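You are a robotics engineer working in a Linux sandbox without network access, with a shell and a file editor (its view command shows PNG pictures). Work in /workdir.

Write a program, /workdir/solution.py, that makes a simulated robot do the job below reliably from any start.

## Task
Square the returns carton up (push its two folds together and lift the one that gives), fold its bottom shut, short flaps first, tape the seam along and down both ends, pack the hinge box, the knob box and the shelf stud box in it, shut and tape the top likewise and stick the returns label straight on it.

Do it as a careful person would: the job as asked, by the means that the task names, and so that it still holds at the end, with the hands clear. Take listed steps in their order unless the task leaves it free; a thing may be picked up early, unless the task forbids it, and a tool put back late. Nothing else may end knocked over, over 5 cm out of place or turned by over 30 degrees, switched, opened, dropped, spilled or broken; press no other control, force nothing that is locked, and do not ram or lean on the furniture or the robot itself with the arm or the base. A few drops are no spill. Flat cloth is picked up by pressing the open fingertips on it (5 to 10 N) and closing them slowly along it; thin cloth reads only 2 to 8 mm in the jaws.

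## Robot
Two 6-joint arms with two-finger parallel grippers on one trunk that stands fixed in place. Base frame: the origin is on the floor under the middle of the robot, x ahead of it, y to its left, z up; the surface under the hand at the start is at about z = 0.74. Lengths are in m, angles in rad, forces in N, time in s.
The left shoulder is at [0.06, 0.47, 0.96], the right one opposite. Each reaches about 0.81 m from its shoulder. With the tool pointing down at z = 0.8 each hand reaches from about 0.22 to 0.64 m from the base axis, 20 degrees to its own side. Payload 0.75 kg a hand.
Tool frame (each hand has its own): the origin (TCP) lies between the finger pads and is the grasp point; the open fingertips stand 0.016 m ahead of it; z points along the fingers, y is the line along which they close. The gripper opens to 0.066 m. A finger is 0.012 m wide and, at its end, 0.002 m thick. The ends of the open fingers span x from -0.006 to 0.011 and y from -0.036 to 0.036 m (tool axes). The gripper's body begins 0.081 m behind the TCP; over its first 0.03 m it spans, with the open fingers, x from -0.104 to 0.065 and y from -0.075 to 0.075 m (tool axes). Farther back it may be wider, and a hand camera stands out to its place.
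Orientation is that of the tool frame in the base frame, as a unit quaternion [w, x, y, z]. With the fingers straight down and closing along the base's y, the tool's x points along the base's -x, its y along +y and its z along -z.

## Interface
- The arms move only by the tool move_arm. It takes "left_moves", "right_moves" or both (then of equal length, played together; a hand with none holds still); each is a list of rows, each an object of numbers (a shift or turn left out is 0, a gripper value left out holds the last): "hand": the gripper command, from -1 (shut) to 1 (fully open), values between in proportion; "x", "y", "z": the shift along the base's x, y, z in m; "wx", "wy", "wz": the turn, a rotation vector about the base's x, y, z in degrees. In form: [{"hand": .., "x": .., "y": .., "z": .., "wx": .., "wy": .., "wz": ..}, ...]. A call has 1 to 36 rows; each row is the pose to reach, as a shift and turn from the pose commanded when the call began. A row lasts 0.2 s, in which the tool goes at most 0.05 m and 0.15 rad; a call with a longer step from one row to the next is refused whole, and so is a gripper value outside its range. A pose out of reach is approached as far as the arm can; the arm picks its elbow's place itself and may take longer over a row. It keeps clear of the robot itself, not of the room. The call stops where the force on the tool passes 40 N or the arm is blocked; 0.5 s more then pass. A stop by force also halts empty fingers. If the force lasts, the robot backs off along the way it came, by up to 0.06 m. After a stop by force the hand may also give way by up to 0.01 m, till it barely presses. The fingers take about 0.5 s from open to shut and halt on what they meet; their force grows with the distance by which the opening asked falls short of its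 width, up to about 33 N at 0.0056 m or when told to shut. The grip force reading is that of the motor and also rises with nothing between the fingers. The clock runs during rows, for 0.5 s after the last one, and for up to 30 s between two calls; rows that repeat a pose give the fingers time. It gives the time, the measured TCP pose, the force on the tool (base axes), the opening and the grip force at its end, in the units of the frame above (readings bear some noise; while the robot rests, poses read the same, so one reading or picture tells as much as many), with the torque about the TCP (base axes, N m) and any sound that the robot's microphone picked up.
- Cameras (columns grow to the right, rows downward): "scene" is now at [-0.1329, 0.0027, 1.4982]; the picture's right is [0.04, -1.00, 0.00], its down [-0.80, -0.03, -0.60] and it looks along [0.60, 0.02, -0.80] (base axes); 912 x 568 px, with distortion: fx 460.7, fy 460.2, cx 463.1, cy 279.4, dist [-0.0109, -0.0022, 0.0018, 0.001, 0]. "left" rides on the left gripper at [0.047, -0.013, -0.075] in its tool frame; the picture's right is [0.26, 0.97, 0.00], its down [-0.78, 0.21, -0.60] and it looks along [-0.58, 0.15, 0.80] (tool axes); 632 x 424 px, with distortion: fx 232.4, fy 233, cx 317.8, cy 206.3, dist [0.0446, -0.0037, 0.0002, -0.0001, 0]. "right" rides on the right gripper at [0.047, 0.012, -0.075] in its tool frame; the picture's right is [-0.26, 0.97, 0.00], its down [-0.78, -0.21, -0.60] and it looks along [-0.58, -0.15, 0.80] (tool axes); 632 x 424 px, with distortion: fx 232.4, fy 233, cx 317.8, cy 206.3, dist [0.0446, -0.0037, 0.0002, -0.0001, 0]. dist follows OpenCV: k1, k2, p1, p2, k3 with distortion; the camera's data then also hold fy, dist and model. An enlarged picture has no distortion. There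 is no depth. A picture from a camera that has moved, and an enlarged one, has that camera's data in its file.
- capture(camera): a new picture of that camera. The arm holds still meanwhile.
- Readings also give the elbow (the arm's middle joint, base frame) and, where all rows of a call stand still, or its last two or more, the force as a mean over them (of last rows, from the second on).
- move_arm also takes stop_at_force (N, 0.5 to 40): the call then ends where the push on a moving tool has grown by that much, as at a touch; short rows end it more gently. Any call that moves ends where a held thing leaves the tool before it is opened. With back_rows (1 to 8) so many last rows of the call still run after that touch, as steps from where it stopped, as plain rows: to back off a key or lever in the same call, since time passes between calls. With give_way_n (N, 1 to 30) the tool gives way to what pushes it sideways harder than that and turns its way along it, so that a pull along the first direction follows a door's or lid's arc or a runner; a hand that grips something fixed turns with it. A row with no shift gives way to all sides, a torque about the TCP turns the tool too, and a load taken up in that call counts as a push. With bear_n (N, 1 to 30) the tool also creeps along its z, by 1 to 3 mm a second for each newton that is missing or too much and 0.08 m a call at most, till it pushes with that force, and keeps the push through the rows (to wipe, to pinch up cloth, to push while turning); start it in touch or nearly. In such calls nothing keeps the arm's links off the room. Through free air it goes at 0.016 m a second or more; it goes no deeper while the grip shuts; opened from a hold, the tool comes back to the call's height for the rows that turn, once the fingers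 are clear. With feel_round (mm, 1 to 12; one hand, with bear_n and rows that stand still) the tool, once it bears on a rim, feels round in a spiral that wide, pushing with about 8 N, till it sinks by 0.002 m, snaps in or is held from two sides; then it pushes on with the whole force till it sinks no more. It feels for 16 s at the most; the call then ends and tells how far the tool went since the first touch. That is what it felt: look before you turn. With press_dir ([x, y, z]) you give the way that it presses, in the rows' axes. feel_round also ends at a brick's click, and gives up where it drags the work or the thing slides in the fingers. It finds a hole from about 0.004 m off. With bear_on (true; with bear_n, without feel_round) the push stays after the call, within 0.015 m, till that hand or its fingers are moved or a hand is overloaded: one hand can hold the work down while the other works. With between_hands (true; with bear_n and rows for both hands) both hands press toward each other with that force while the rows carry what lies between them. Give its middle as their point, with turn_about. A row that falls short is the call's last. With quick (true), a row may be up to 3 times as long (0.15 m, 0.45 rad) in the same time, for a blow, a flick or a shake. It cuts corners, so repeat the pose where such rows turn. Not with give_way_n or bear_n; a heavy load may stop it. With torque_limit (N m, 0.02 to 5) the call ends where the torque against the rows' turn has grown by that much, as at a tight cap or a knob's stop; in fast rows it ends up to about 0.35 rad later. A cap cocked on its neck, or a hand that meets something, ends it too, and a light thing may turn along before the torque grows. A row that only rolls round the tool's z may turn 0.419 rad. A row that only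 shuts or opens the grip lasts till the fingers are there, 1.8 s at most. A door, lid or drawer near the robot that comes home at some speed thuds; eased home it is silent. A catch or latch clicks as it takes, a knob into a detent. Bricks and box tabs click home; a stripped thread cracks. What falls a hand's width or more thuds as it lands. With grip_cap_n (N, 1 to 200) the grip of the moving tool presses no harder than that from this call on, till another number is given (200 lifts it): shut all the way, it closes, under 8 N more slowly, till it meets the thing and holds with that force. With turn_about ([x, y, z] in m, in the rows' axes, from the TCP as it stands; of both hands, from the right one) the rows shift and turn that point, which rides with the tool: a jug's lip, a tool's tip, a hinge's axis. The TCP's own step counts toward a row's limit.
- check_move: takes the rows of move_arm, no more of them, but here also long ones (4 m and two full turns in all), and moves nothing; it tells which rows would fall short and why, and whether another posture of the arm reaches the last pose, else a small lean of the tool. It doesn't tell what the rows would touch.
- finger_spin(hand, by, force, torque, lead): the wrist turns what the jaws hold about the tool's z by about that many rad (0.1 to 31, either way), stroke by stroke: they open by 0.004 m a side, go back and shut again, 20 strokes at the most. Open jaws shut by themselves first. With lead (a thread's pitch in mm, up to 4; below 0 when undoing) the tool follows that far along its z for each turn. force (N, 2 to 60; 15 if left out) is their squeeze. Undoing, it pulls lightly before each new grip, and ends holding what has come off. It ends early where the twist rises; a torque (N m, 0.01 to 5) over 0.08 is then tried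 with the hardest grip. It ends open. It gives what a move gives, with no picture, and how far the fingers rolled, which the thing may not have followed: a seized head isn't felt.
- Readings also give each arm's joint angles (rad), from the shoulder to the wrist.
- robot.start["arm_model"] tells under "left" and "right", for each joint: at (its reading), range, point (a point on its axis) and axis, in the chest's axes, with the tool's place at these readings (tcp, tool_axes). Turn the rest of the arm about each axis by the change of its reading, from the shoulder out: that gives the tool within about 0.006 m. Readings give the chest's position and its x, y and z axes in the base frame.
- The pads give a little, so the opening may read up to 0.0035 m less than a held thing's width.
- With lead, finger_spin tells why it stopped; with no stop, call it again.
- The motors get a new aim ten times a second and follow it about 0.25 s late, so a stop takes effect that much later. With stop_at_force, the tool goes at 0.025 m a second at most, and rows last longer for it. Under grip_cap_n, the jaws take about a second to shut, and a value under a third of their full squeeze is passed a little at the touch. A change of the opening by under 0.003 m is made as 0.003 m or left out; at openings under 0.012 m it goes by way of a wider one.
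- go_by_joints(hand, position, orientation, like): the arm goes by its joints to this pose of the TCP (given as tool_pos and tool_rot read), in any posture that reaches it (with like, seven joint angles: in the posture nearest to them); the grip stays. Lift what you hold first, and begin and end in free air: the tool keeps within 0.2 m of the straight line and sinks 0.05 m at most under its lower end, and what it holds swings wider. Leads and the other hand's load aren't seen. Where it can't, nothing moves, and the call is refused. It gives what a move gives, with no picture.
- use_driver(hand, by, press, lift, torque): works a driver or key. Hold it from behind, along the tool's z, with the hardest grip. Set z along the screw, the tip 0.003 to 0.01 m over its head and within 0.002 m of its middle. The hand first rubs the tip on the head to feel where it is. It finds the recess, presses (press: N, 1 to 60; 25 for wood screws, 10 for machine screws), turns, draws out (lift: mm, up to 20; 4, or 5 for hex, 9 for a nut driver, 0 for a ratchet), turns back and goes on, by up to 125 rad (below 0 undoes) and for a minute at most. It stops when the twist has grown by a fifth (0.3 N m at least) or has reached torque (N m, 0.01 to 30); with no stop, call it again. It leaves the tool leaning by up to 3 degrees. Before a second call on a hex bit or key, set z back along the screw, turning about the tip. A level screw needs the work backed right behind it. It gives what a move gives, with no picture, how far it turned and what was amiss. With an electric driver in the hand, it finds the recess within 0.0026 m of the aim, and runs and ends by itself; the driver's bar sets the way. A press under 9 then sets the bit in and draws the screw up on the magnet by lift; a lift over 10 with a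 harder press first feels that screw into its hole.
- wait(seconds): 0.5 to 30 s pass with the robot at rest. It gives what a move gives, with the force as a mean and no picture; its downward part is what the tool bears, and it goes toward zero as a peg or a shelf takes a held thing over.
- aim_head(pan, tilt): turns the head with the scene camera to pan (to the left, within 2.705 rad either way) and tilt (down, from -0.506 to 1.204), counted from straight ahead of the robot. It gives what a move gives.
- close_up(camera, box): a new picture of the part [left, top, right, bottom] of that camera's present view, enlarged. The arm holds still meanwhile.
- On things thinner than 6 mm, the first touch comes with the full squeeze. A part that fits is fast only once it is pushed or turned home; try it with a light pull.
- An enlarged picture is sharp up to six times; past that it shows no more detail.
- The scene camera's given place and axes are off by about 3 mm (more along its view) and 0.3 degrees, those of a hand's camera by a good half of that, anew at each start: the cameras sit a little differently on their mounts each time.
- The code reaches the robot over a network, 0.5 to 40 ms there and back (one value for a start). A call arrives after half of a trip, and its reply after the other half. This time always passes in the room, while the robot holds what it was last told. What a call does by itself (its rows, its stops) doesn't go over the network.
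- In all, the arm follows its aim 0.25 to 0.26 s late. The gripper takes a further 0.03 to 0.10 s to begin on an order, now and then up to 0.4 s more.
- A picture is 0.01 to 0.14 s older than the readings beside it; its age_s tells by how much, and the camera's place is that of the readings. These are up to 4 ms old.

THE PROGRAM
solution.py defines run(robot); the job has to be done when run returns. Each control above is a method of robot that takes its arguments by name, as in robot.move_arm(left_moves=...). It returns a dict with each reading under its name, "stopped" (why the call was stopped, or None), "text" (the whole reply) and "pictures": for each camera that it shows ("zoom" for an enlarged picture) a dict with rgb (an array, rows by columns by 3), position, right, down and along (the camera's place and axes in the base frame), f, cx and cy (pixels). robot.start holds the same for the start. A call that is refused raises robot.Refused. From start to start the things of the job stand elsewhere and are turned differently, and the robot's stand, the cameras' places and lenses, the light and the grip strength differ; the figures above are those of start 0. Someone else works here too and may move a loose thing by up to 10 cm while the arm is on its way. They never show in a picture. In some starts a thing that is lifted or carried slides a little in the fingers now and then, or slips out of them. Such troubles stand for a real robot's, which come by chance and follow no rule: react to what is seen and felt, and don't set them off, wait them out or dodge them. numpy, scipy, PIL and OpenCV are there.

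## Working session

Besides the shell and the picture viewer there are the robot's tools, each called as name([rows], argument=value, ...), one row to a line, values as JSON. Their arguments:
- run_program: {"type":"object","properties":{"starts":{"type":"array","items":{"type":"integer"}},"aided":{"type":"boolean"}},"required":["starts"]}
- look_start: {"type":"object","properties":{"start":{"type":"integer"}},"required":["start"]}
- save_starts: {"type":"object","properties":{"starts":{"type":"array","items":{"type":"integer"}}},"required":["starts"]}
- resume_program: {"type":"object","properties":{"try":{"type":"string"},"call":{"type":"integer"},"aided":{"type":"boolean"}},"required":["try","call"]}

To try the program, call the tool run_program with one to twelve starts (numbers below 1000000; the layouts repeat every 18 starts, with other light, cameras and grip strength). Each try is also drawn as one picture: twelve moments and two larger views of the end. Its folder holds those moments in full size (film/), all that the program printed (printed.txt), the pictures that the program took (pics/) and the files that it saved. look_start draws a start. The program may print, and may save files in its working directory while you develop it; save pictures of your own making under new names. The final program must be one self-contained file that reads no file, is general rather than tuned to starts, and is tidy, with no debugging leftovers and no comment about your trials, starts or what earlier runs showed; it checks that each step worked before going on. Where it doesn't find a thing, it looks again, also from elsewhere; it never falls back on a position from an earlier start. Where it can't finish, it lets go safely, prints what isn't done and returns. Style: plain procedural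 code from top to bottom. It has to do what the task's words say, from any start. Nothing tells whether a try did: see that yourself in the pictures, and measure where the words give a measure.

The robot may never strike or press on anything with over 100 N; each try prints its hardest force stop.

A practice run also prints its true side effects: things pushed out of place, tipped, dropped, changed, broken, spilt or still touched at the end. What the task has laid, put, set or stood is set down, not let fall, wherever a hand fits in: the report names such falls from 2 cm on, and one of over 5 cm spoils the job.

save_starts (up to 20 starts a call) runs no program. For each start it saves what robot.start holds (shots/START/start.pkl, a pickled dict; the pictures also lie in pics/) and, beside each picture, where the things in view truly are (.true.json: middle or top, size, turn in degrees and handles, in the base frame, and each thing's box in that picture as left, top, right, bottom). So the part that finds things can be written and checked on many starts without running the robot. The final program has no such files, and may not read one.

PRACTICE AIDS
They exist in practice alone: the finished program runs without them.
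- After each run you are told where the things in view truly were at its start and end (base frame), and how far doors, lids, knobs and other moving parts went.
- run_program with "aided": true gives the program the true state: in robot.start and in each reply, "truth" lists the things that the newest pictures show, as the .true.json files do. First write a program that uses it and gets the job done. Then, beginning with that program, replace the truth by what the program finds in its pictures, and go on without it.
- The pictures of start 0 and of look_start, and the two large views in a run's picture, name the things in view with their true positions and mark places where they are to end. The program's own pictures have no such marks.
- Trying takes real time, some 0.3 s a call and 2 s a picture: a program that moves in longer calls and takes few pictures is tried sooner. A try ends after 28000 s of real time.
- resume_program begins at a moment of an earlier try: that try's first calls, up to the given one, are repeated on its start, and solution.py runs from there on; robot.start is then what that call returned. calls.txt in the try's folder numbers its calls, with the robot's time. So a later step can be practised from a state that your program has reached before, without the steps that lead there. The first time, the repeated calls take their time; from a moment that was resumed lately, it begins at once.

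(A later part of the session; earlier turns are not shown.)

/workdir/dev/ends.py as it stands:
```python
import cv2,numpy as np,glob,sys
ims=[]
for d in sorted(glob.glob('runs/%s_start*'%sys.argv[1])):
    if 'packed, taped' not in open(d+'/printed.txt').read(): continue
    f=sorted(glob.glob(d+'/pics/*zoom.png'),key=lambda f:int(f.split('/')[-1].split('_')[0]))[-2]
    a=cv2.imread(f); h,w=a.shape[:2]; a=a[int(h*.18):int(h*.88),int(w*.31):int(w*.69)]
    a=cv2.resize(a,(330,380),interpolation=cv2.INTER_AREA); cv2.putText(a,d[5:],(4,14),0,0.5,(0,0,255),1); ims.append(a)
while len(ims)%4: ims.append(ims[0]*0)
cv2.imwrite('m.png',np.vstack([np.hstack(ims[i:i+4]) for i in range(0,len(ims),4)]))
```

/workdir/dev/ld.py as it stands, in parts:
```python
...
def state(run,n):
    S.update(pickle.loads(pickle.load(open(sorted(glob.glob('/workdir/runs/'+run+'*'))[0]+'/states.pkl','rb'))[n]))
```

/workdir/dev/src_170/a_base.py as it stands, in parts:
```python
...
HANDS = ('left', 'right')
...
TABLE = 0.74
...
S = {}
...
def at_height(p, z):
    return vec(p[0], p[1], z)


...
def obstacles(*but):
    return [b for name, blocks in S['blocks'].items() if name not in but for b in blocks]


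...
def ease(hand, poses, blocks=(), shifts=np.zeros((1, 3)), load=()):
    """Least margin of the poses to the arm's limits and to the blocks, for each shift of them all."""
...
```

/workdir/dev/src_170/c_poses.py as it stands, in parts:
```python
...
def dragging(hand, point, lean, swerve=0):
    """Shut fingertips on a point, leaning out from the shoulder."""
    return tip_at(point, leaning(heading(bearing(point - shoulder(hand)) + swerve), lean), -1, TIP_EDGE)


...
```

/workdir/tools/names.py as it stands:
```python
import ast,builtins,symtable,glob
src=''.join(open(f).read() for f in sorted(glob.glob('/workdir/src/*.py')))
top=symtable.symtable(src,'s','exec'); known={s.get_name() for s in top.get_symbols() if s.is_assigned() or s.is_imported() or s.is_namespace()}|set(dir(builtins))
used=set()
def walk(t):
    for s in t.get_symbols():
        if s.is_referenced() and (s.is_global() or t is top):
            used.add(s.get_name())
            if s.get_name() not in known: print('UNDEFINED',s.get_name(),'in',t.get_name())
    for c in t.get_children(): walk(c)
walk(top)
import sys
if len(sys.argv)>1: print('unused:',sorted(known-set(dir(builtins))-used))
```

View /workdir/m.png

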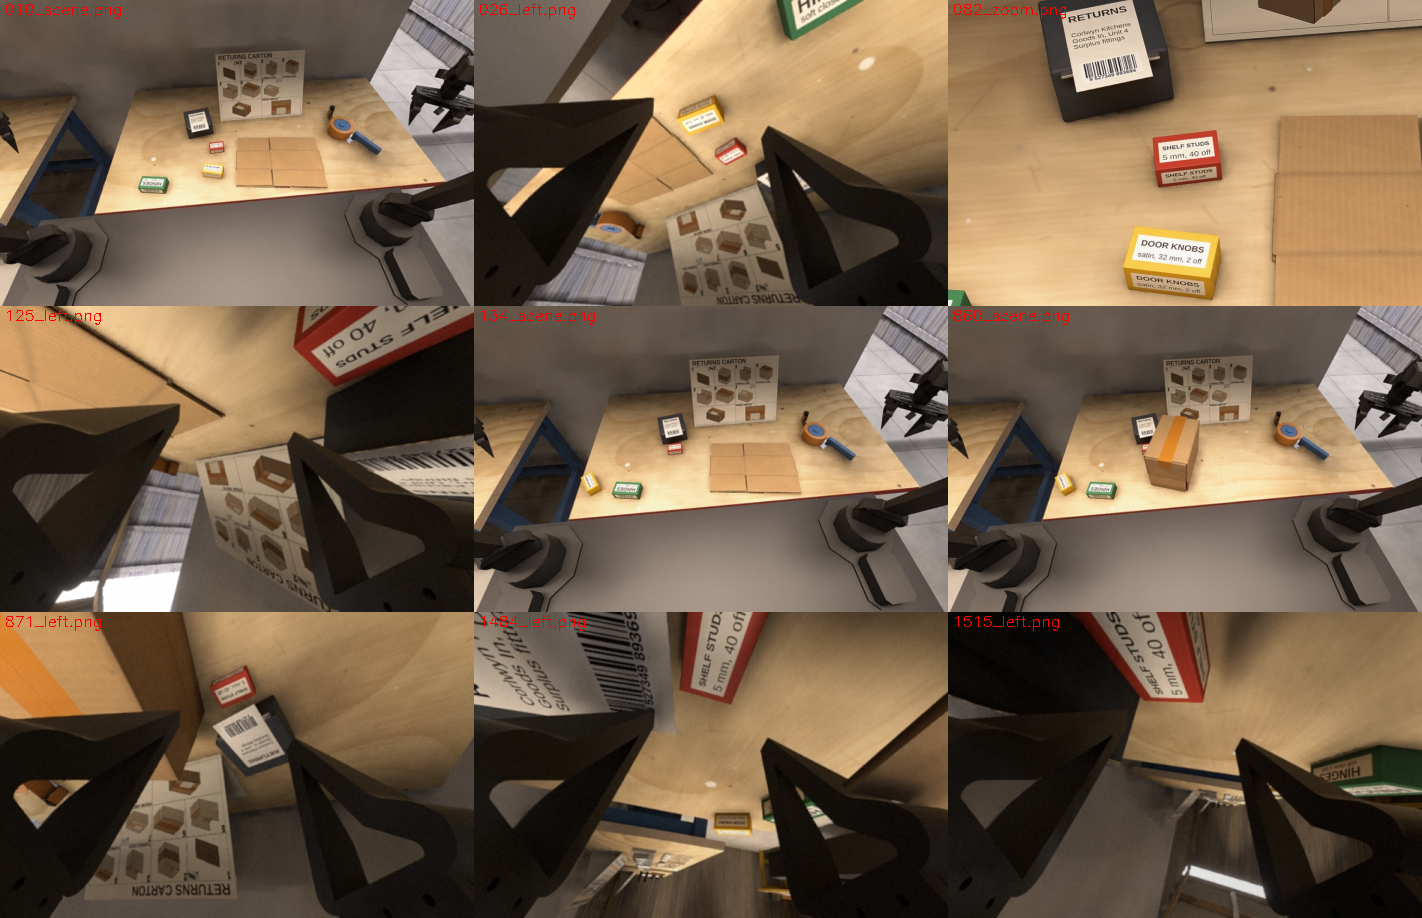

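```bash
cd /workdir && sed -n '108,125p;830,856p' runs/170_start119/calls.txt | tr '\n' ';' | sed 's/ s move_arm//g'; echo; cat dev/boxsim.py | head -50; ./b.sh 'V["keep"]=1; get_bearings()
name="shelf stud box"; c,yaw=see_box(name)
print("now",leeway(name,(c*FLAT)[None],yaw),[box_grasp(h,c,yaw,obstacles(name),rough_grasps(name)) for h in HANDS])
for least in MARGINS:
    V["verbose"]=1; r=drag_box(name,HANDS,least); V["verbose"]=0; print("least",least,r); see_box(name)
    if r: break'
```

```text
108 112.2 s close_up;109 116.8;110 117.5;111 118.2;112 118.3 s capture;113 120.3 s wait;114 121.8;115 123.3;116 124.5;117 125.6;118 129.5;119 129.5 s close_up;120 129.6 s capture;121 129.7 s close_up;122 134.2;123 134.9;124 135.7;125 136.4;830 943.7 s aim_head;831 943.7 s capture;832 945.3 s aim_head;833 945.3 s capture;834 946.6 s aim_head;835 946.6 s capture;836 950.0;837 950.0 s capture;838 953.2;839 954.0;840 954.7;841 955.4;842 956.1;843 956.9;844 957.6;845 958.3;846 959.0;847 959.8;848 960.6;849 961.3;850 963.2;851 964.1;852 968.3;853 968.3 s close_up;854 969.4 s aim_head;855 969.5 s capture;856 970.4;
exec(open('dev/ld.py').read())
import time,multiprocessing as mp
runs={}
for d in sorted(glob.glob('runs/1[45]*_start*')):
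    try: m=re.search(r'MARK (\d+) get_bearings',open(d+'/log.txt').read())
    except Exception: continue
    if m: runs[int(d.split('start')[1])%18]=(d[5:],int(m[1]))
ev=[]
def see_box(name): S['blocks'][name]=[box_block(name,*S[name])]; return S[name]
def take_box(hand,name,grasp):
    ev.append('%s%s%.0f'%(name[0],hand[0].upper(),1000*box_grasp(hand,*S[name],obstacles(name),[grasp])[0]))
nop=lambda *a,**k:True
travel=set_down=move=stand_clear=press=lower=nudge=raised=aim=nop
_slide=slide
def slide(hand,name,start,by,depth,least):
    r=_slide(hand,name,start,by,depth,least)
    if r: S[name]=S[name][0]+by,S[name][1]; ev.append('%s~%s%.0f'%(name[0],hand[0],least*1000))
    return r
def one(job):
    lay,k=job; rng=np.random.default_rng(lay*100+k); S.clear(); state(*runs[lay]); ev.clear(); t=time.time()
    name=list(BOXES)[k%3]; c,yaw=S[name]
    for _ in range(100):
        by=heading(rng.uniform(0,360))*rng.uniform(0.06,0.1)
        body=np.array(footprint(yaw,BOXES[name][1]/2,BOXES[name][2]/2))+c*FLAT
        if clearance(body,obstacles(name,'leaflet'),np.outer((.3,.6,1),by)).min()>0.005 and clearance(body,S['blocks']['leaflet'],by[None])[0]>-0.02 and c[0]+by[0]>S['near edge']+.04 and c[1]+by[1]<S['left edge']-.04: break
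    S[name]=c+by,yaw; clear_boxes()
    lw=[leeway(n,(S[n][0]*FLAT)[None],S[n][1])[0] for n in BOXES]
    return lay,k,name[0],np.round((c+by)[:2],2),np.round(np.array(lw)*1000).astype(int),' '.join(ev),round(time.time()-t)
if __name__=='__main__':
    res=mp.Pool(int(sys.argv[2])).map(one,[(l,k) for l in sorted(runs) for k in range(int(sys.argv[1]))],1)
    print(len(res),'cases; layouts',len(runs))
    for r in res:
        if r[4].min()<-15 or re.search(r'~.(0|-)|[LR]-[3-9]|[LR]-1\d',r[5]): print(*r)
built
```

resume_program(try="170_start119", call=118, aided=true)

```text
start 119: the program ran to its end; ended at 206 s after 76 calls; force stops 0; side effects: none; picture: runs/171_start119/film.png
truly, at the start (base frame, m): returns carton middle [0.401, -0.153, 0.742], turned -97.0 degrees; hinge box middle [0.317, 0.29, 0.759], turned 82.0 degrees; returns carton inside top [0.357, -0.148, 0.818], turned -97.0 degrees; knob box middle [0.358, 0.055, 0.759], turned -103.0 degrees; shelf stud box middle [0.482, 0.039, 0.754], turned -87.0 degrees; returns label middle [0.587, 0.115, 0.815], turned -79.0 degrees; returns carton left bottom flap middle [0.321, -0.108, 0.748], turned to 0.0 degrees (shut 90.0, open 0.0); returns carton front bottom flap middle [0.313, -0.143, 0.742], turned to 0.0 degrees (shut 90.0, open 0.0); returns carton left wall middle [0.405, -0.118, 0.748], turned to 2.0 degrees (shut 90.0, open 0.0); returns carton back bottom flap middle [0.296, -0.292, 0.751], turned to 0.0 degrees (shut 90.0, open 0.0); returns carton left top flap middle [0.489, -0.128, 0.748], turned to 0.0 degrees (shut 90.0, open 0.0); returns carton back wall middle [0.384, -0.302, 0.751], turned to 178.0 degrees (shut 90.0, open 0.0); returns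 carton front top flap middle [0.489, -0.163, 0.742], turned to 0.0 degrees (shut 90.0, open 0.0); returns carton back top flap middle [0.472, -0.312, 0.751], turned to 0.0 degrees (shut 90.0, open 0.0); label feeder middle [0.613, 0.12, 0.777], turned -79.0 degrees
truly, at the end (base frame, m): returns carton middle [0.401, -0.153, 0.742], turned -97.0 degrees; hinge box middle [0.317, 0.29, 0.759], turned 82.0 degrees; returns carton inside top [0.357, -0.148, 0.818], turned -97.0 degrees; knob box middle [0.361, 0.442, 0.759], turned 32.0 degrees; shelf stud box middle [0.512, 0.109, 0.754], turned -87.0 degrees; returns label middle [0.587, 0.115, 0.815], turned -79.0 degrees; blue tape gun middle [0.499, -0.577, 0.769], turned 30.0 degrees; returns carton right wall middle [0.38, -0.337, 0.744], turned to 2.0 degrees (shut 90.0, open 0.0); returns carton back bottom flap middle [0.296, -0.292, 0.751], turned to 0.0 degrees (shut 90.0, open 0.0); returns carton right top flap middle [0.464, -0.346, 0.744], turned to -0.0 degrees (shut 90.0, open 0.0); returns carton back wall middle [0.384, -0.302, 0.751], turned to 178.0 degrees (shut 90.0, open 0.0)
truly, parts that move: returns carton left bottom flap turns from 90 (shut) to 0 (open) degrees: 0 at the start, 0 to 0 on the way, 0 at the end; returns carton front bottom flap turns from 90 (shut) to 0 (open) degrees: 0 at the start, 0 to 0 on the way, 0 at the end; returns carton left wall turns from 90 (shut) to 0 (open) degrees: 2 at the start, 2 to 2 on the way, 2 at the end; returns carton back bottom flap turns from 90 (shut) to 0 (open) degrees: 0 at the start, 0 to 0 on the way, 0 at the end; returns carton left top flap turns from 90 (shut) to 0 (open) degrees: 0 at the start, 0 to 0 on the way, 0 at the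 end; returns carton back wall turns from 90 (shut) to 0 (open) degrees: 178 at the start, 178 to 178 on the way, 178 at the end; returns carton front top flap turns from 90 (shut) to 0 (open) degrees: 0 at the start, 0 to 0 on the way, 0 at the end; returns carton back top flap turns from 90 (shut) to 0 (open) degrees: 0 at the start, 0 to 0 on the way, 0 at the end
```

```bash
cd /workdir && tail -n +8 runs/171_start119/log.txt | cut -c1-200; head -c 700 dev/ld.py
```

```text
   calibration eye [0. 2. 1.] [-0.   0.1 -0.1] [-0.5  0.2 -0.2  1.4  1.3 -1.5] [ 0.2  0.  -0.2 -1.2  1.5 -1.8]
   label [0.587 0.113] 10 err [ 0. -2.] -0.6
   gun [ 0.499 -0.577] 29 err [ 0. -0.] -0.6 1
   hinge box #51 [0.319 0.292] 80 err [2. 2.] -2.1
   knob box #52 [0.363 0.445] 33 err [2. 3.] 1.2
   shelf stud box #53 [0.514 0.109] -86 err [ 2. -0.] 0.6
   carton #55 [ 0.391 -0.228] -97.3 [] m0.96 err [-1. -0.] -0.9  th2.0 
   carton #56 [ 0.391 -0.227] -97.3 [] m0.96 err [-1.  0.] -1.0  th2.0 
MARK 56 get_bearings t=181 real=75 O[ 0.393 -0.227  0.746] y-96.3 t[ 1.  -0.1 -0. ] th2.0 
   shelf stud box #57 [0.514 0.109] -87 err [ 2. -0.] 0.1
now [-0.105] [(np.float64(-0.013687191024937397), (23.099999999999998, 16, 0.02)), (np.float64(-0.020735411601697472), (156.9, 50, 0.02))]
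    #59 l[0.505 0.109 0.814] lag[10 -3  8] F[-2  2  2] o0 r[ 0.281 -0.625  1.029] lag[0 0 1] F[1 0 0] o66
    #60 l[0.509 0.109 0.815] lag[10 -3  9] F[-2  3  2] o0 r[ 0.281 -0.625  1.029] lag[0 0 1] F[ 1 -1  1] o66
    #61 l[0.51  0.108 0.813] lag[ 9 -2  7] F[-1  2  2] o0 r[ 0.281 -0.625  1.029] lag[0 0 1] F[ 2 -1 -1] o66
    #62 l[0.51  0.108 0.81 ] lag[ 9 -2  7] F[-2  2  1] o0 r[ 0.281 -0.625  1.029] lag[0 0 1] F[ 2 -1  0] o66
    #63 l[0.509 0.109 0.807] lag[10 -2  6] F[-2  2  2] o0 r[ 0.281 -0.625  1.029] lag[0 0 1] F[ 2 -1  1] o66
    #64 l[0.51  0.109 0.802] lag[ 9 -3  7] F[-2  2  2] o0 r[ 0.281 -0.625  1.029] lag[0 0 1] F[ 1 -1  0] o66
    #65 l[0.51  0.109 0.798] lag[ 9 -3  6] F[-2  2  2] o0 r[ 0.281 -0.625  1.029] lag[0 0 1] F[1 0 0] o66
    #66 l[0.51  0.109 0.794] lag[ 9 -2  6] F[-2  2  2] o0 r[ 0.281 -0.625  1.029] lag[0 0 1] F[ 2 -2  0] o66
    #67 l[0.51  0.109 0.79 ] lag[ 9 -2  6] F[-2  2  2] o0 r[ 0.281 -0.625  1.029] lag[0 0 1] F[ 2 -2  0] o66
    #68 l[0.51  0.109 0.787] lag[ 9 -3  5] F[-3  2  2] o0 r[ 0.281 -0.625  1.029] lag[0 0 1] F[ 2 -1  0] o66
    #69 l[0.511 0.108 0.787] lag[ 8 -2  2] F[-3  2  4] o0 r[ 0.281 -0.625  1.029] lag[0 0 1] F[ 2 -1 -1] o66
    #70 l[0.512 0.107 0.786] lag[ 6  0 -1] F[-2  2  6] o0 r[ 0.281 -0.625  1.029] lag[0 0 1] F[ 2 -1  0] o66
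    #71 l[0.514 0.106 0.786] lag[ 5  0 -4] F[-2  2  8] o0 r[ 0.281 -0.625  1.029] lag[0 0 1] F[ 2 -1  0] o66
    #72 l[0.438 0.114 0.77 ] lag[ 3 -7 12] F[ 1 -2 -3] o0 r[ 0.281 -0.625  1.029] lag[0 0 1] F[ 2 -1  0] o66
    #73 l[0.439 0.113 0.82 ] lag[ 2 -7 12] F[ 2 -2 -2] o0 r[ 0.281 -0.625  1.029] lag[0 0 1] F[ 1 -1  0] o66
least 0.008 True
   shelf stud box #75 [0.514 0.109] -87 err [ 2. -0.] -0.1
import pickle,sys,re,glob
exec(''.join(open(f).read() for f in sorted(glob.glob('/workdir/src/*.py'))))
np.set_printoptions(precision=3,suppress=True,linewidth=190)
def load(run):
    """[(call, picture as the program saw it, truth, state, reading)]"""
    out=[]
    try:
        st=pickle.load(open(sorted(glob.glob('/workdir/runs/'+run+'*'))[0]+'/states.pkl','rb')); d=pickle.loads(st[max(st)])
        S.update({k:d[k] for k in ('drawings','near edge','left edge') if k in d})
    except Exception as e: print(e)
    for n,pic,T,s,r in pickle.load(open(sorted(glob.glob('/workdir/runs/'+run+'*'))[0]+'/pics.pkl','rb')):
        out.append((n,pic,T,s,r))
    return out
def ready(item):
    n,pic,
```

```bash
cd /workdir; python3 - <<'P'
import glob,re
for f in sorted(glob.glob('runs/1[3-6]*_start*/log.txt')):
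    t=open(f).read(); out=[]
    for seg in re.split(r'(?m)^MARK \d+ ',t)[:-1]:
        pass
    parts=re.split(r'(?m)^(MARK \d+ \w+).*$',t)
    for body,m in zip(parts[::2],parts[1::2]):
        if m.endswith('shift_box') and 'took' not in body:
            b=re.findall(r'   (\w+)[\w ]* box #(\d+) \[\s*([-\d.]+)\s+([-\d.]+)\s*\]',body)
            if len(b)>=2 and b[-1][0]==b[-2][0] and int(b[-1][1])-int(b[-2][1])>8:
                out.append('%s(%.2f,%.2f)%d,%d'%(b[-1][0][0],float(b[-2][2]),float(b[-2][3]),1000*(float(b[-1][2])-float(b[-2][2])),1000*(float(b[-1][3])-float(b[-2][3]))))
    if out: print(f[5:17],' '.join(out)[:200])
P
```

```text
135_start12/ k(0.48,0.04)-40,5
135_start7/l k(0.50,0.00)35,24
138_start10/ h(0.38,0.11)-37,3
142_start3/l k(0.23,0.12)59,35
142_start30/ k(0.48,0.04)-37,6
142_start34/ h(0.25,0.18)27,-41
142_start35/ s(0.57,-0.00)-39,8
147_start12/ k(0.48,0.04)-41,5 h(0.42,-0.04)-9,38
147_start30/ k(0.48,0.04)-22,83 h(0.41,-0.04)-5,43
147_start34/ h(0.25,0.18)34,-27
147_start43/ k(0.50,0.00)73,52 s(0.54,0.08)-42,6
147_start46/ h(0.38,0.11)-40,2
150_start43/ k(0.50,0.00)29,18 s(0.54,0.08)-44,4
150_start48/ k(0.49,0.04)-41,6 h(0.44,-0.01)-8,38
150_start58/ s(0.61,0.06)0,0 s(0.61,0.06)0,0 s(0.61,0.06)0,0
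156_start44/ h(0.34,0.16)-4,79
156_start52/ h(0.25,0.18)35,-24
156_start61/ k(0.50,0.00)-40,4 s(0.53,0.07)-43,5
156_start64/ h(0.38,0.11)-38,-1
156_start66/ k(0.48,0.04)-41,5
157_start79/ k(0.50,0.00)30,20 s(0.53,0.07)-42,6
157_start82/ h(0.38,0.11)-39,-2 s(0.53,-0.01)72,24 s(0.60,0.02)1,0 s(0.60,0.02)0,0 s(0.60,0.02)0,-1 s(0.60,0.02)0,-1
157_start84/ k(0.48,0.04)-39,5 h(0.42,-0.04)-23,33
161_start28/ h(0.38,0.11)-40,1
161_start82/ h(0.38,0.11)-40,0
166_start112 s(0.61,0.06)1,0 s(0.61,0.06)0,0 s(0.61,0.06)0,0 s(0.61,0.06)0,0 s(0.61,0.06)1,0 s(0.62,0.06)0,0 s(0.62,0.06)0,0 s(0.62,0.06)0,0
```

```bash
cd /workdir && ./b.sh -r 171_start119 56 'S["reading"]=S["robot"].start; take_stock(HANDS); stand_clear()
name="hinge box"; k=0
for lean,grp in ((15,-1),(28,-1),(34,-1),(40,-1),(50,-1),(40,-0.5),(50,-0.5)):
  for sgn in (1,-1):
    c,yaw=see_box(name); top=at_height(c,TABLE+0.038); by=unit((c-shoulder("left"))*FLAT)*0.04*sgn
    travel(left=gripping(dragging("left",top+Z*0.03,lean,0),grp)); press(["left"],0.007); f=force("left")[2]
    nudge(["left"],by,speed=0.04); nudge(["left"],Z*0.05); stand_clear(["left"])
    print("RES",lean,grp,sgn,f,np.round((see_box(name)[0]-c)@unit(by)*1000))'; cat > /tmp/q.py <<'P'
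exec(open('dev/ld.py').read())
for run,n in (('171_start119',56),):
    state(run,n); name='shelf stud box'; c,yaw=S[name]; top=at_height(c,TABLE+0.028); by=-X*0.07
    for hand in HANDS:
        print(hand); print(np.array([[ease(hand,[dragging(hand,top+s,lean,sw) for s in (Z*0.03,0*Z,by)],obstacles(name))[0]*1000 for sw in (0,35,-35,70,-70)] for lean in (15,28,40,50)]).round())
P
python3 /tmp/q.py
```

```text
built
left
[[  6.   7.   3.   7.   4.]
 [  8.   7.   4.   7.   0.]
 [-21.   8.   5.   8.  -3.]
 [-21.   9.   5.   9.  -6.]]
right
[[ -91. -100. -100. -122. -122.]
 [ -44.  -63.  -63. -109. -109.]
 [ -24.  -33.  -33. -101. -101.]
 [  -3.  -33.  -33.  -98.  -98.]]
```

resume_program(try="170_start119", call=118, aided=true)

```text
start 119: the program ran to its end; ended at 228 s after 97 calls; force stops 0; side effects: none; picture: runs/172_start119/film.png
truly, at the start (base frame, m): returns carton middle [0.401, -0.153, 0.742], turned -97.0 degrees; hinge box middle [0.317, 0.29, 0.759], turned 82.0 degrees; returns carton inside top [0.357, -0.148, 0.818], turned -97.0 degrees; knob box middle [0.358, 0.055, 0.759], turned -103.0 degrees; shelf stud box middle [0.482, 0.039, 0.754], turned -87.0 degrees; returns label middle [0.587, 0.115, 0.815], turned -79.0 degrees; returns carton left bottom flap middle [0.321, -0.108, 0.748], turned to 0.0 degrees (shut 90.0, open 0.0); returns carton front bottom flap middle [0.313, -0.143, 0.742], turned to 0.0 degrees (shut 90.0, open 0.0); returns carton left wall middle [0.405, -0.118, 0.748], turned to 2.0 degrees (shut 90.0, open 0.0); returns carton back bottom flap middle [0.296, -0.292, 0.751], turned to 0.0 degrees (shut 90.0, open 0.0); returns carton left top flap middle [0.489, -0.128,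 0.748], turned to 0.0 degrees (shut 90.0, open 0.0); returns carton back wall middle [0.384, -0.302, 0.751], turned to 178.0 degrees (shut 90.0, open 0.0); returns carton front top flap middle [0.489, -0.163, 0.742], turned to 0.0 degrees (shut 90.0, open 0.0); returns carton back top flap middle [0.472, -0.312, 0.751], turned to 0.0 degrees (shut 90.0, open 0.0); label feeder middle [0.613, 0.12, 0.777], turned -79.0 degrees
truly, at the end (base frame, m): returns carton middle [0.401, -0.153, 0.742], turned -97.0 degrees; hinge box middle [0.371, 0.253, 0.759], turned 83.0 degrees; returns carton inside top [0.357, -0.148, 0.818], turned -97.0 degrees; knob box middle [0.361, 0.442, 0.759], turned 32.0 degrees; shelf stud box middle [0.512, 0.109, 0.754], turned -87.0 degrees; returns label middle [0.587, 0.115, 0.815], turned -79.0 degrees; label feeder middle [0.613, 0.12, 0.777], turned -79.0 degrees; blue tape gun middle [0.499, -0.577, 0.769], turned 30.0 degrees; returns carton left bottom flap middle [0.321, -0.108, 0.748], turned to 0.0 degrees (shut 90.0, open 0.0); returns carton left wall middle [0.405, -0.118, 0.748], turned to 2.0 degrees (shut 90.0, open 0.0); returns carton right wall middle [0.38, -0.337, 0.744], turned to 2.0 degrees (shut 90.0, open 0.0); returns carton left top flap middle [0.489, -0.128, 0.748], turned to 0.0 degrees (shut 90.0, open 0.0); returns carton back bottom flap middle [0.296, -0.292, 0.751], turned to 0.0 degrees (shut 90.0, open 0.0); returns carton right top flap middle [0.464, -0.346, 0.744], turned to -0.0 degrees (shut 90.0, open 0.0); returns carton back wall middle [0.384, -0.302, 0.751], turned to 178.0 degrees (shut 90.0, open 0.0); returns carton front bottom flap middle [0.313, -0.143, 0.742], turned to 0.0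 degrees (shut 90.0, open 0.0)
truly, parts that move: returns carton left bottom flap turns from 90 (shut) to 0 (open) degrees: 0 at the start, 0 to 0 on the way, 0 at the end; returns carton front bottom flap turns from 90 (shut) to 0 (open) degrees: 0 at the start, 0 to 0 on the way, 0 at the end; returns carton left wall turns from 90 (shut) to 0 (open) degrees: 2 at the start, 2 to 2 on the way, 2 at the end; returns carton back bottom flap turns from 90 (shut) to 0 (open) degrees: 0 at the start, 0 to 0 on the way, 0 at the end; returns carton left top flap turns from 90 (shut) to 0 (open) degrees: 0 at the start, 0 to 0 on the way, 0 at the end; returns carton back wall turns from 90 (shut) to 0 (open) degrees: 178 at the start, 178 to 178 on the way, 178 at the end; returns carton front top flap turns from 90 (shut) to 0 (open) degrees: 0 at the start, 0 to 0 on the way, 0 at the end; returns carton back top flap turns from 90 (shut) to 0 (open) degrees: 0 at the start, 0 to 0 on the way, 0 at the end
   REPLAY DIFFERS [ 0.002 -0.     0.006  0.003  0.003  0.005 -0.052]
   MOVED #71 hinge box [ 31. -21.   0.] 0 hand 0.06
   MOVED #87 hinge box [-23.  15.   0.] 0 hand 0.04
   MOVED #107 hinge box [ 32. -22.   0.] 0 hand 0.06
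   MOVED #125 hinge box [-25.  16.   0.] -1 hand 0.05
   MOVED #140 hinge box [ 31. -21.   0.] 2 hand 0.05
    raise RuntimeError(trouble)
RuntimeError: an arm falls short
```

```bash
cd /workdir && grep "RES\|Error" runs/172_start119/log.txt | cut -c1-200
```

```text
RES 15 -1 1 25.1 40.0
RES 15 -1 -1 21.1 30.0
RES 28 -1 1 25.8 45.0
RES 28 -1 -1 21.5 30.0
RES 34 -1 1 21.2 43.0
    raise RuntimeError(trouble)
RuntimeError: an arm falls short
```

```bash
cd /workdir && ./b.sh final && diff solution.py dev/final_170.py && echo same && wc -l solution.py && python3 dev/ends.py 170 && ls src
```

```text
built final
same
2558 solution.py
a_base.py
b_vision.py
c_poses.py
d_places.py
e_find.py
f_boxes.py
g_bottom.py
h_tape.py
i_tape.py
j_pack.py
k_label.py
z_run.py
```

```bash
cd /workdir && cat src/f_boxes.py
```

```text
# --------------------------------------------------------------- the boxes


def astride(centre, yaw, grasp, above, grip):
    """Fingers astride a box in a grasp: by how much they are turned from its length, their lean, and how far they hold back."""
    turned, lean, back = grasp
    return on_box(centre - heading(yaw + 180 * round(turned / 180)) * back, heading(yaw + turned), lean, above, grip)


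def box_grasp(hand, centre, yaw, blocks, grasps=NEAT_GRASPS):
    """The margin of the best grasp on a box, and that grasp."""
    room, best = easiest(hand, [[astride(centre, yaw, grasp, above, 1) for above in (0, 0.06)] for grasp in grasps], blocks, 0.012)
    return room, grasps[best]


def rough_grasps(name):
    """A narrow box may be taken askew; it turns straight between the fingers."""
    askew = min(1100 * (0.063 - BOXES[name][2]), 25)
    return [(end + askew * k, lean, 0.02 * abs(k) or back) for k in (0, 0.6, -0.6, 1, -1) for back in (0, 0.025)[:2 - bool(k)]
            for lean in (16, 28, 40, 50) for end in (0, 180)]


def take_box(hand, name, grasp):
    """Picks a box up, aiming by the hand's own camera."""
    centre, yaw = S[name]
    _, length, width, height = BOXES[name]
    travel(**{hand: astride(centre, yaw, grasp, 0.06, 1)})
    for above in (0.04, None):
        found = find_box(look(hand), name)
        require(found and np.linalg.norm(found[0] - centre) < 0.03, 'the %s is not under the hand' % name)
        centre, yaw = found[0], yaw + wrap(found[1] - yaw, 180)
        if above:
            move(**{hand: astride(centre, yaw, grasp, above, 1)})
            settle([hand])
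    move(**{hand: astride(centre, yaw, grasp, 0.033, 1)}, speed=0.06)
    require(lower(hand, astride(centre, yaw, grasp, 0, 1)), 'a finger has landed on or beside the ' + name)
    grip([hand], -1, 15)
    require(0.022 < opening(hand) < 0.06, 'the fingers have missed the ' + name)
    p, R, _ = measured(hand)
    S['load'][hand] = (cuboid(centre, turn(Z, yaw + grasp[0]), vec(length, width, height)) - p) @ R
    S['busy'][hand], S['taken at'] = name, aim(hand)
    del S['blocks'][name]
    require(move(**{hand: raised(hand, aim(hand), 0.05)}, speed=0.12), 'the %s has slipped' % name)


def set_down(hand, pose):
    """Lowers the held box from just above the pose until it stands, and opens the fingers a little."""
    name = S['busy'][hand]
    move(**{hand: shifted(pose, Z * 0.016)}, speed=0.1)
    settle([hand])
    for _ in range(12):
        if measured(hand)[0][2] < pose[0][2] - 0.005 or force(hand)[2] > 8:
            break
        nudge([hand], -Z * 0.004, speed=0.05)
    require(opening(hand) > 0.022, 'the %s has slipped' % name)
    require(measured(hand)[0][2] < pose[0][2] + 0.014, 'the %s has landed on something' % name)
    grip([hand], jaws(opening(hand) + 0.012))
    S['busy'][hand], S['load'][hand] = None, ()


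def put_box_back(hand):
    travel(**{hand: shifted(S['taken at'], Z * 0.05)}, exact=False)
    set_down(hand, S['taken at'])


def leeway(name, spots, yaw):
    """How well a box could stay at each spot: clear of the work, in the left hand's reach for packing, and in sight.

    Of the spots that are in the way, those are better from which the left hand can take it on.
    """
    blocks = obstacles(name, 'carton') + [block(*S['packing place'], 0.24, 0.3, 0.9)]
    reach = np.max([ease('left', [astride(0 * Z, yaw, grasp, above, 1) for above in (0, 0.06)], blocks, spots)
                    for grasp in NEAT_GRASPS], axis=0)
    apart = clearance(S['work room'], [box_block(name, 0 * Z, yaw)], -spots)
    hidden = clearance(np.outer((0.02, 0.06, 0.11), (-0.75, -0.38, 1)) + Z * 0.77, blocks, spots) < 0.01
    return np.minimum(reach - 0.006, apart - 0.015) - 0.006 * hidden + 2 * np.minimum(reach - 0.015, 0) * (apart < 0.015)


def parking_place(hand, name, grasp):
    """The best place at which this hand can put a box down: its leeway, the middle and the box's heading."""
    spots = np.array([(x, y, 0) for x in np.arange(S['near edge'] + 0.05, 0.6, 0.02)
                      for y in np.arange(-0.16, S['left edge'] - 0.05, 0.02)])
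    blocks, best = obstacles(name), (-1, None)
    for yaw in range(-150, 181, 30):
        room = np.minimum(ease(hand, [astride(0 * Z, yaw, (0, *grasp[1:]), above, 1) for above in (0, 0.06)], blocks, spots),
                          clearance(np.array(footprint(yaw, 0.06, 0.05)), blocks, spots))
        free = spots[room > 0.006]
        if len(free):
            later = leeway(name, free, yaw)
            scores = (np.minimum(later, 0.02) + 0.5 * np.minimum(room[room > 0.006], 0.02)
                      - 0.01 * np.linalg.norm(free - S[name][0] * FLAT, axis=1) + 0.01 * free[:, 1])
            k = scores.argmax()
            best = max(best, (scores[k], (later[k], free[k], yaw)), key=lambda found: found[0])
    return best[1]


def slide(hand, name, start, by, depth, least):
    """Moves a thing with a fingertip that is pressed on its top by depth. False if the margin is under least."""
    ways = [[dragging(hand, start + shift, lean, swerve) for shift in (Z * 0.03, 0 * Z, by)]
            for lean in (15, 28, 40, 50) for swerve in (0, 35, -35, 70, -70)]
    room, best = easiest(hand, ways, obstacles(name), 0.015)
    if room > least:
        travel(**{hand: ways[best][0]})
        require(press([hand], depth), 'the fingertip has missed the ' + name)
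        nudge([hand], by + unit(by) * 0.008, speed=0.04)
        nudge([hand], Z * 0.05)
        stand_clear([hand])
    return room > least


def drag_box(name, takers, least):
    """Slides a box, with a fingertip on its top, to where one of these hands can grasp it easily. False if it cannot."""
    centre, yaw = S[name]
    top, blocks = at_height(centre, TABLE + BOXES[name][3]), obstacles(name)
    body = footprint(yaw, BOXES[name][1] / 2, BOXES[name][2] / 2) + centre * FLAT
    for by in (heading(a) * far for far in (0.04, 0.07, 0.11) for a in range(180, 540, 30)):
        if (clearance(body, blocks, np.outer((0.4, 0.7, 1), by)).min() > 0.003 and centre[0] + by[0] > S['near edge'] + 0.04
                and max(box_grasp(hand, centre + by, yaw, blocks, rough_grasps(name)[:16])[0] for hand in takers) > 0.0075 + least / 2):
            if any(slide(hand, name, top, by, 0.007, least) for hand in HANDS):
                return True
    return False


def carry_box(name, hand, grasp, now):
    """Carries a box to the best place within this hand's reach. False if its leeway there is hardly more than now."""
    centre, place = S[name][0], parking_place(hand, name, grasp)
    if not place or place[0] < now + 0.006 or place[0] < 0 and np.linalg.norm(place[1] - centre * FLAT) < 0.035:
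        return False
    take_box(hand, name, grasp)
    pose = astride(*place[1:], (0, *grasp[1:]), 0, None)
    travel(**{hand: shifted(pose, Z * 0.05)}, exact=False)
    set_down(hand, pose)
    S[name] = at_height(place[1], centre[2]), place[2]
    S['blocks'][name] = [box_block(name, *S[name])]
    move(**{hand: raised(hand, aim(hand), 0.06)})
    stand_clear([hand])
    return True


def shift_box(name):
    """Moves a box one step toward a place where it may stay. False if no hand can bring it to a better one.

    The worse it lies, the less margin the hand is allowed.
    """
    centre, yaw = see_box(name)
    now, room, grasp = leeway(name, (centre * FLAT)[None], yaw)[0], {}, {}
    for hand in HANDS:
        room[hand], grasp[hand] = box_grasp(hand, centre, yaw, obstacles(name), rough_grasps(name))
    cramped = [hand for hand in HANDS if room[hand] < 0.01]
    moved = any(carry_box(name, hand, grasp[hand], now) for hand in HANDS if hand not in cramped)
    for least in MARGINS[:1 + int(max(-now, 0) / 0.02)]:
        moved = (moved or cramped and drag_box(name, cramped, least)
                 or any(carry_box(name, hand, grasp[hand], now) for hand in cramped if room[hand] > least / 2 - 0.006))
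    return bool(moved and see_box(name))


def clear_boxes(least=0.0):
    """Moves the boxes that have less leeway than this, those first that are easiest to take."""
    settled = []
    for name in BOXES:
        see_box(name)
    for _ in range(10):
        names = [name for name in BOXES if name not in settled and leeway(name, (S[name][0] * FLAT)[None], S[name][1])[0] < least]
        if names:
            name = max(names, key=lambda name: box_grasp('left', *S[name], obstacles(name), rough_grasps(name)[:8])[0])
            settled = [] if persist(shift_box, name) else settled + [name]
```

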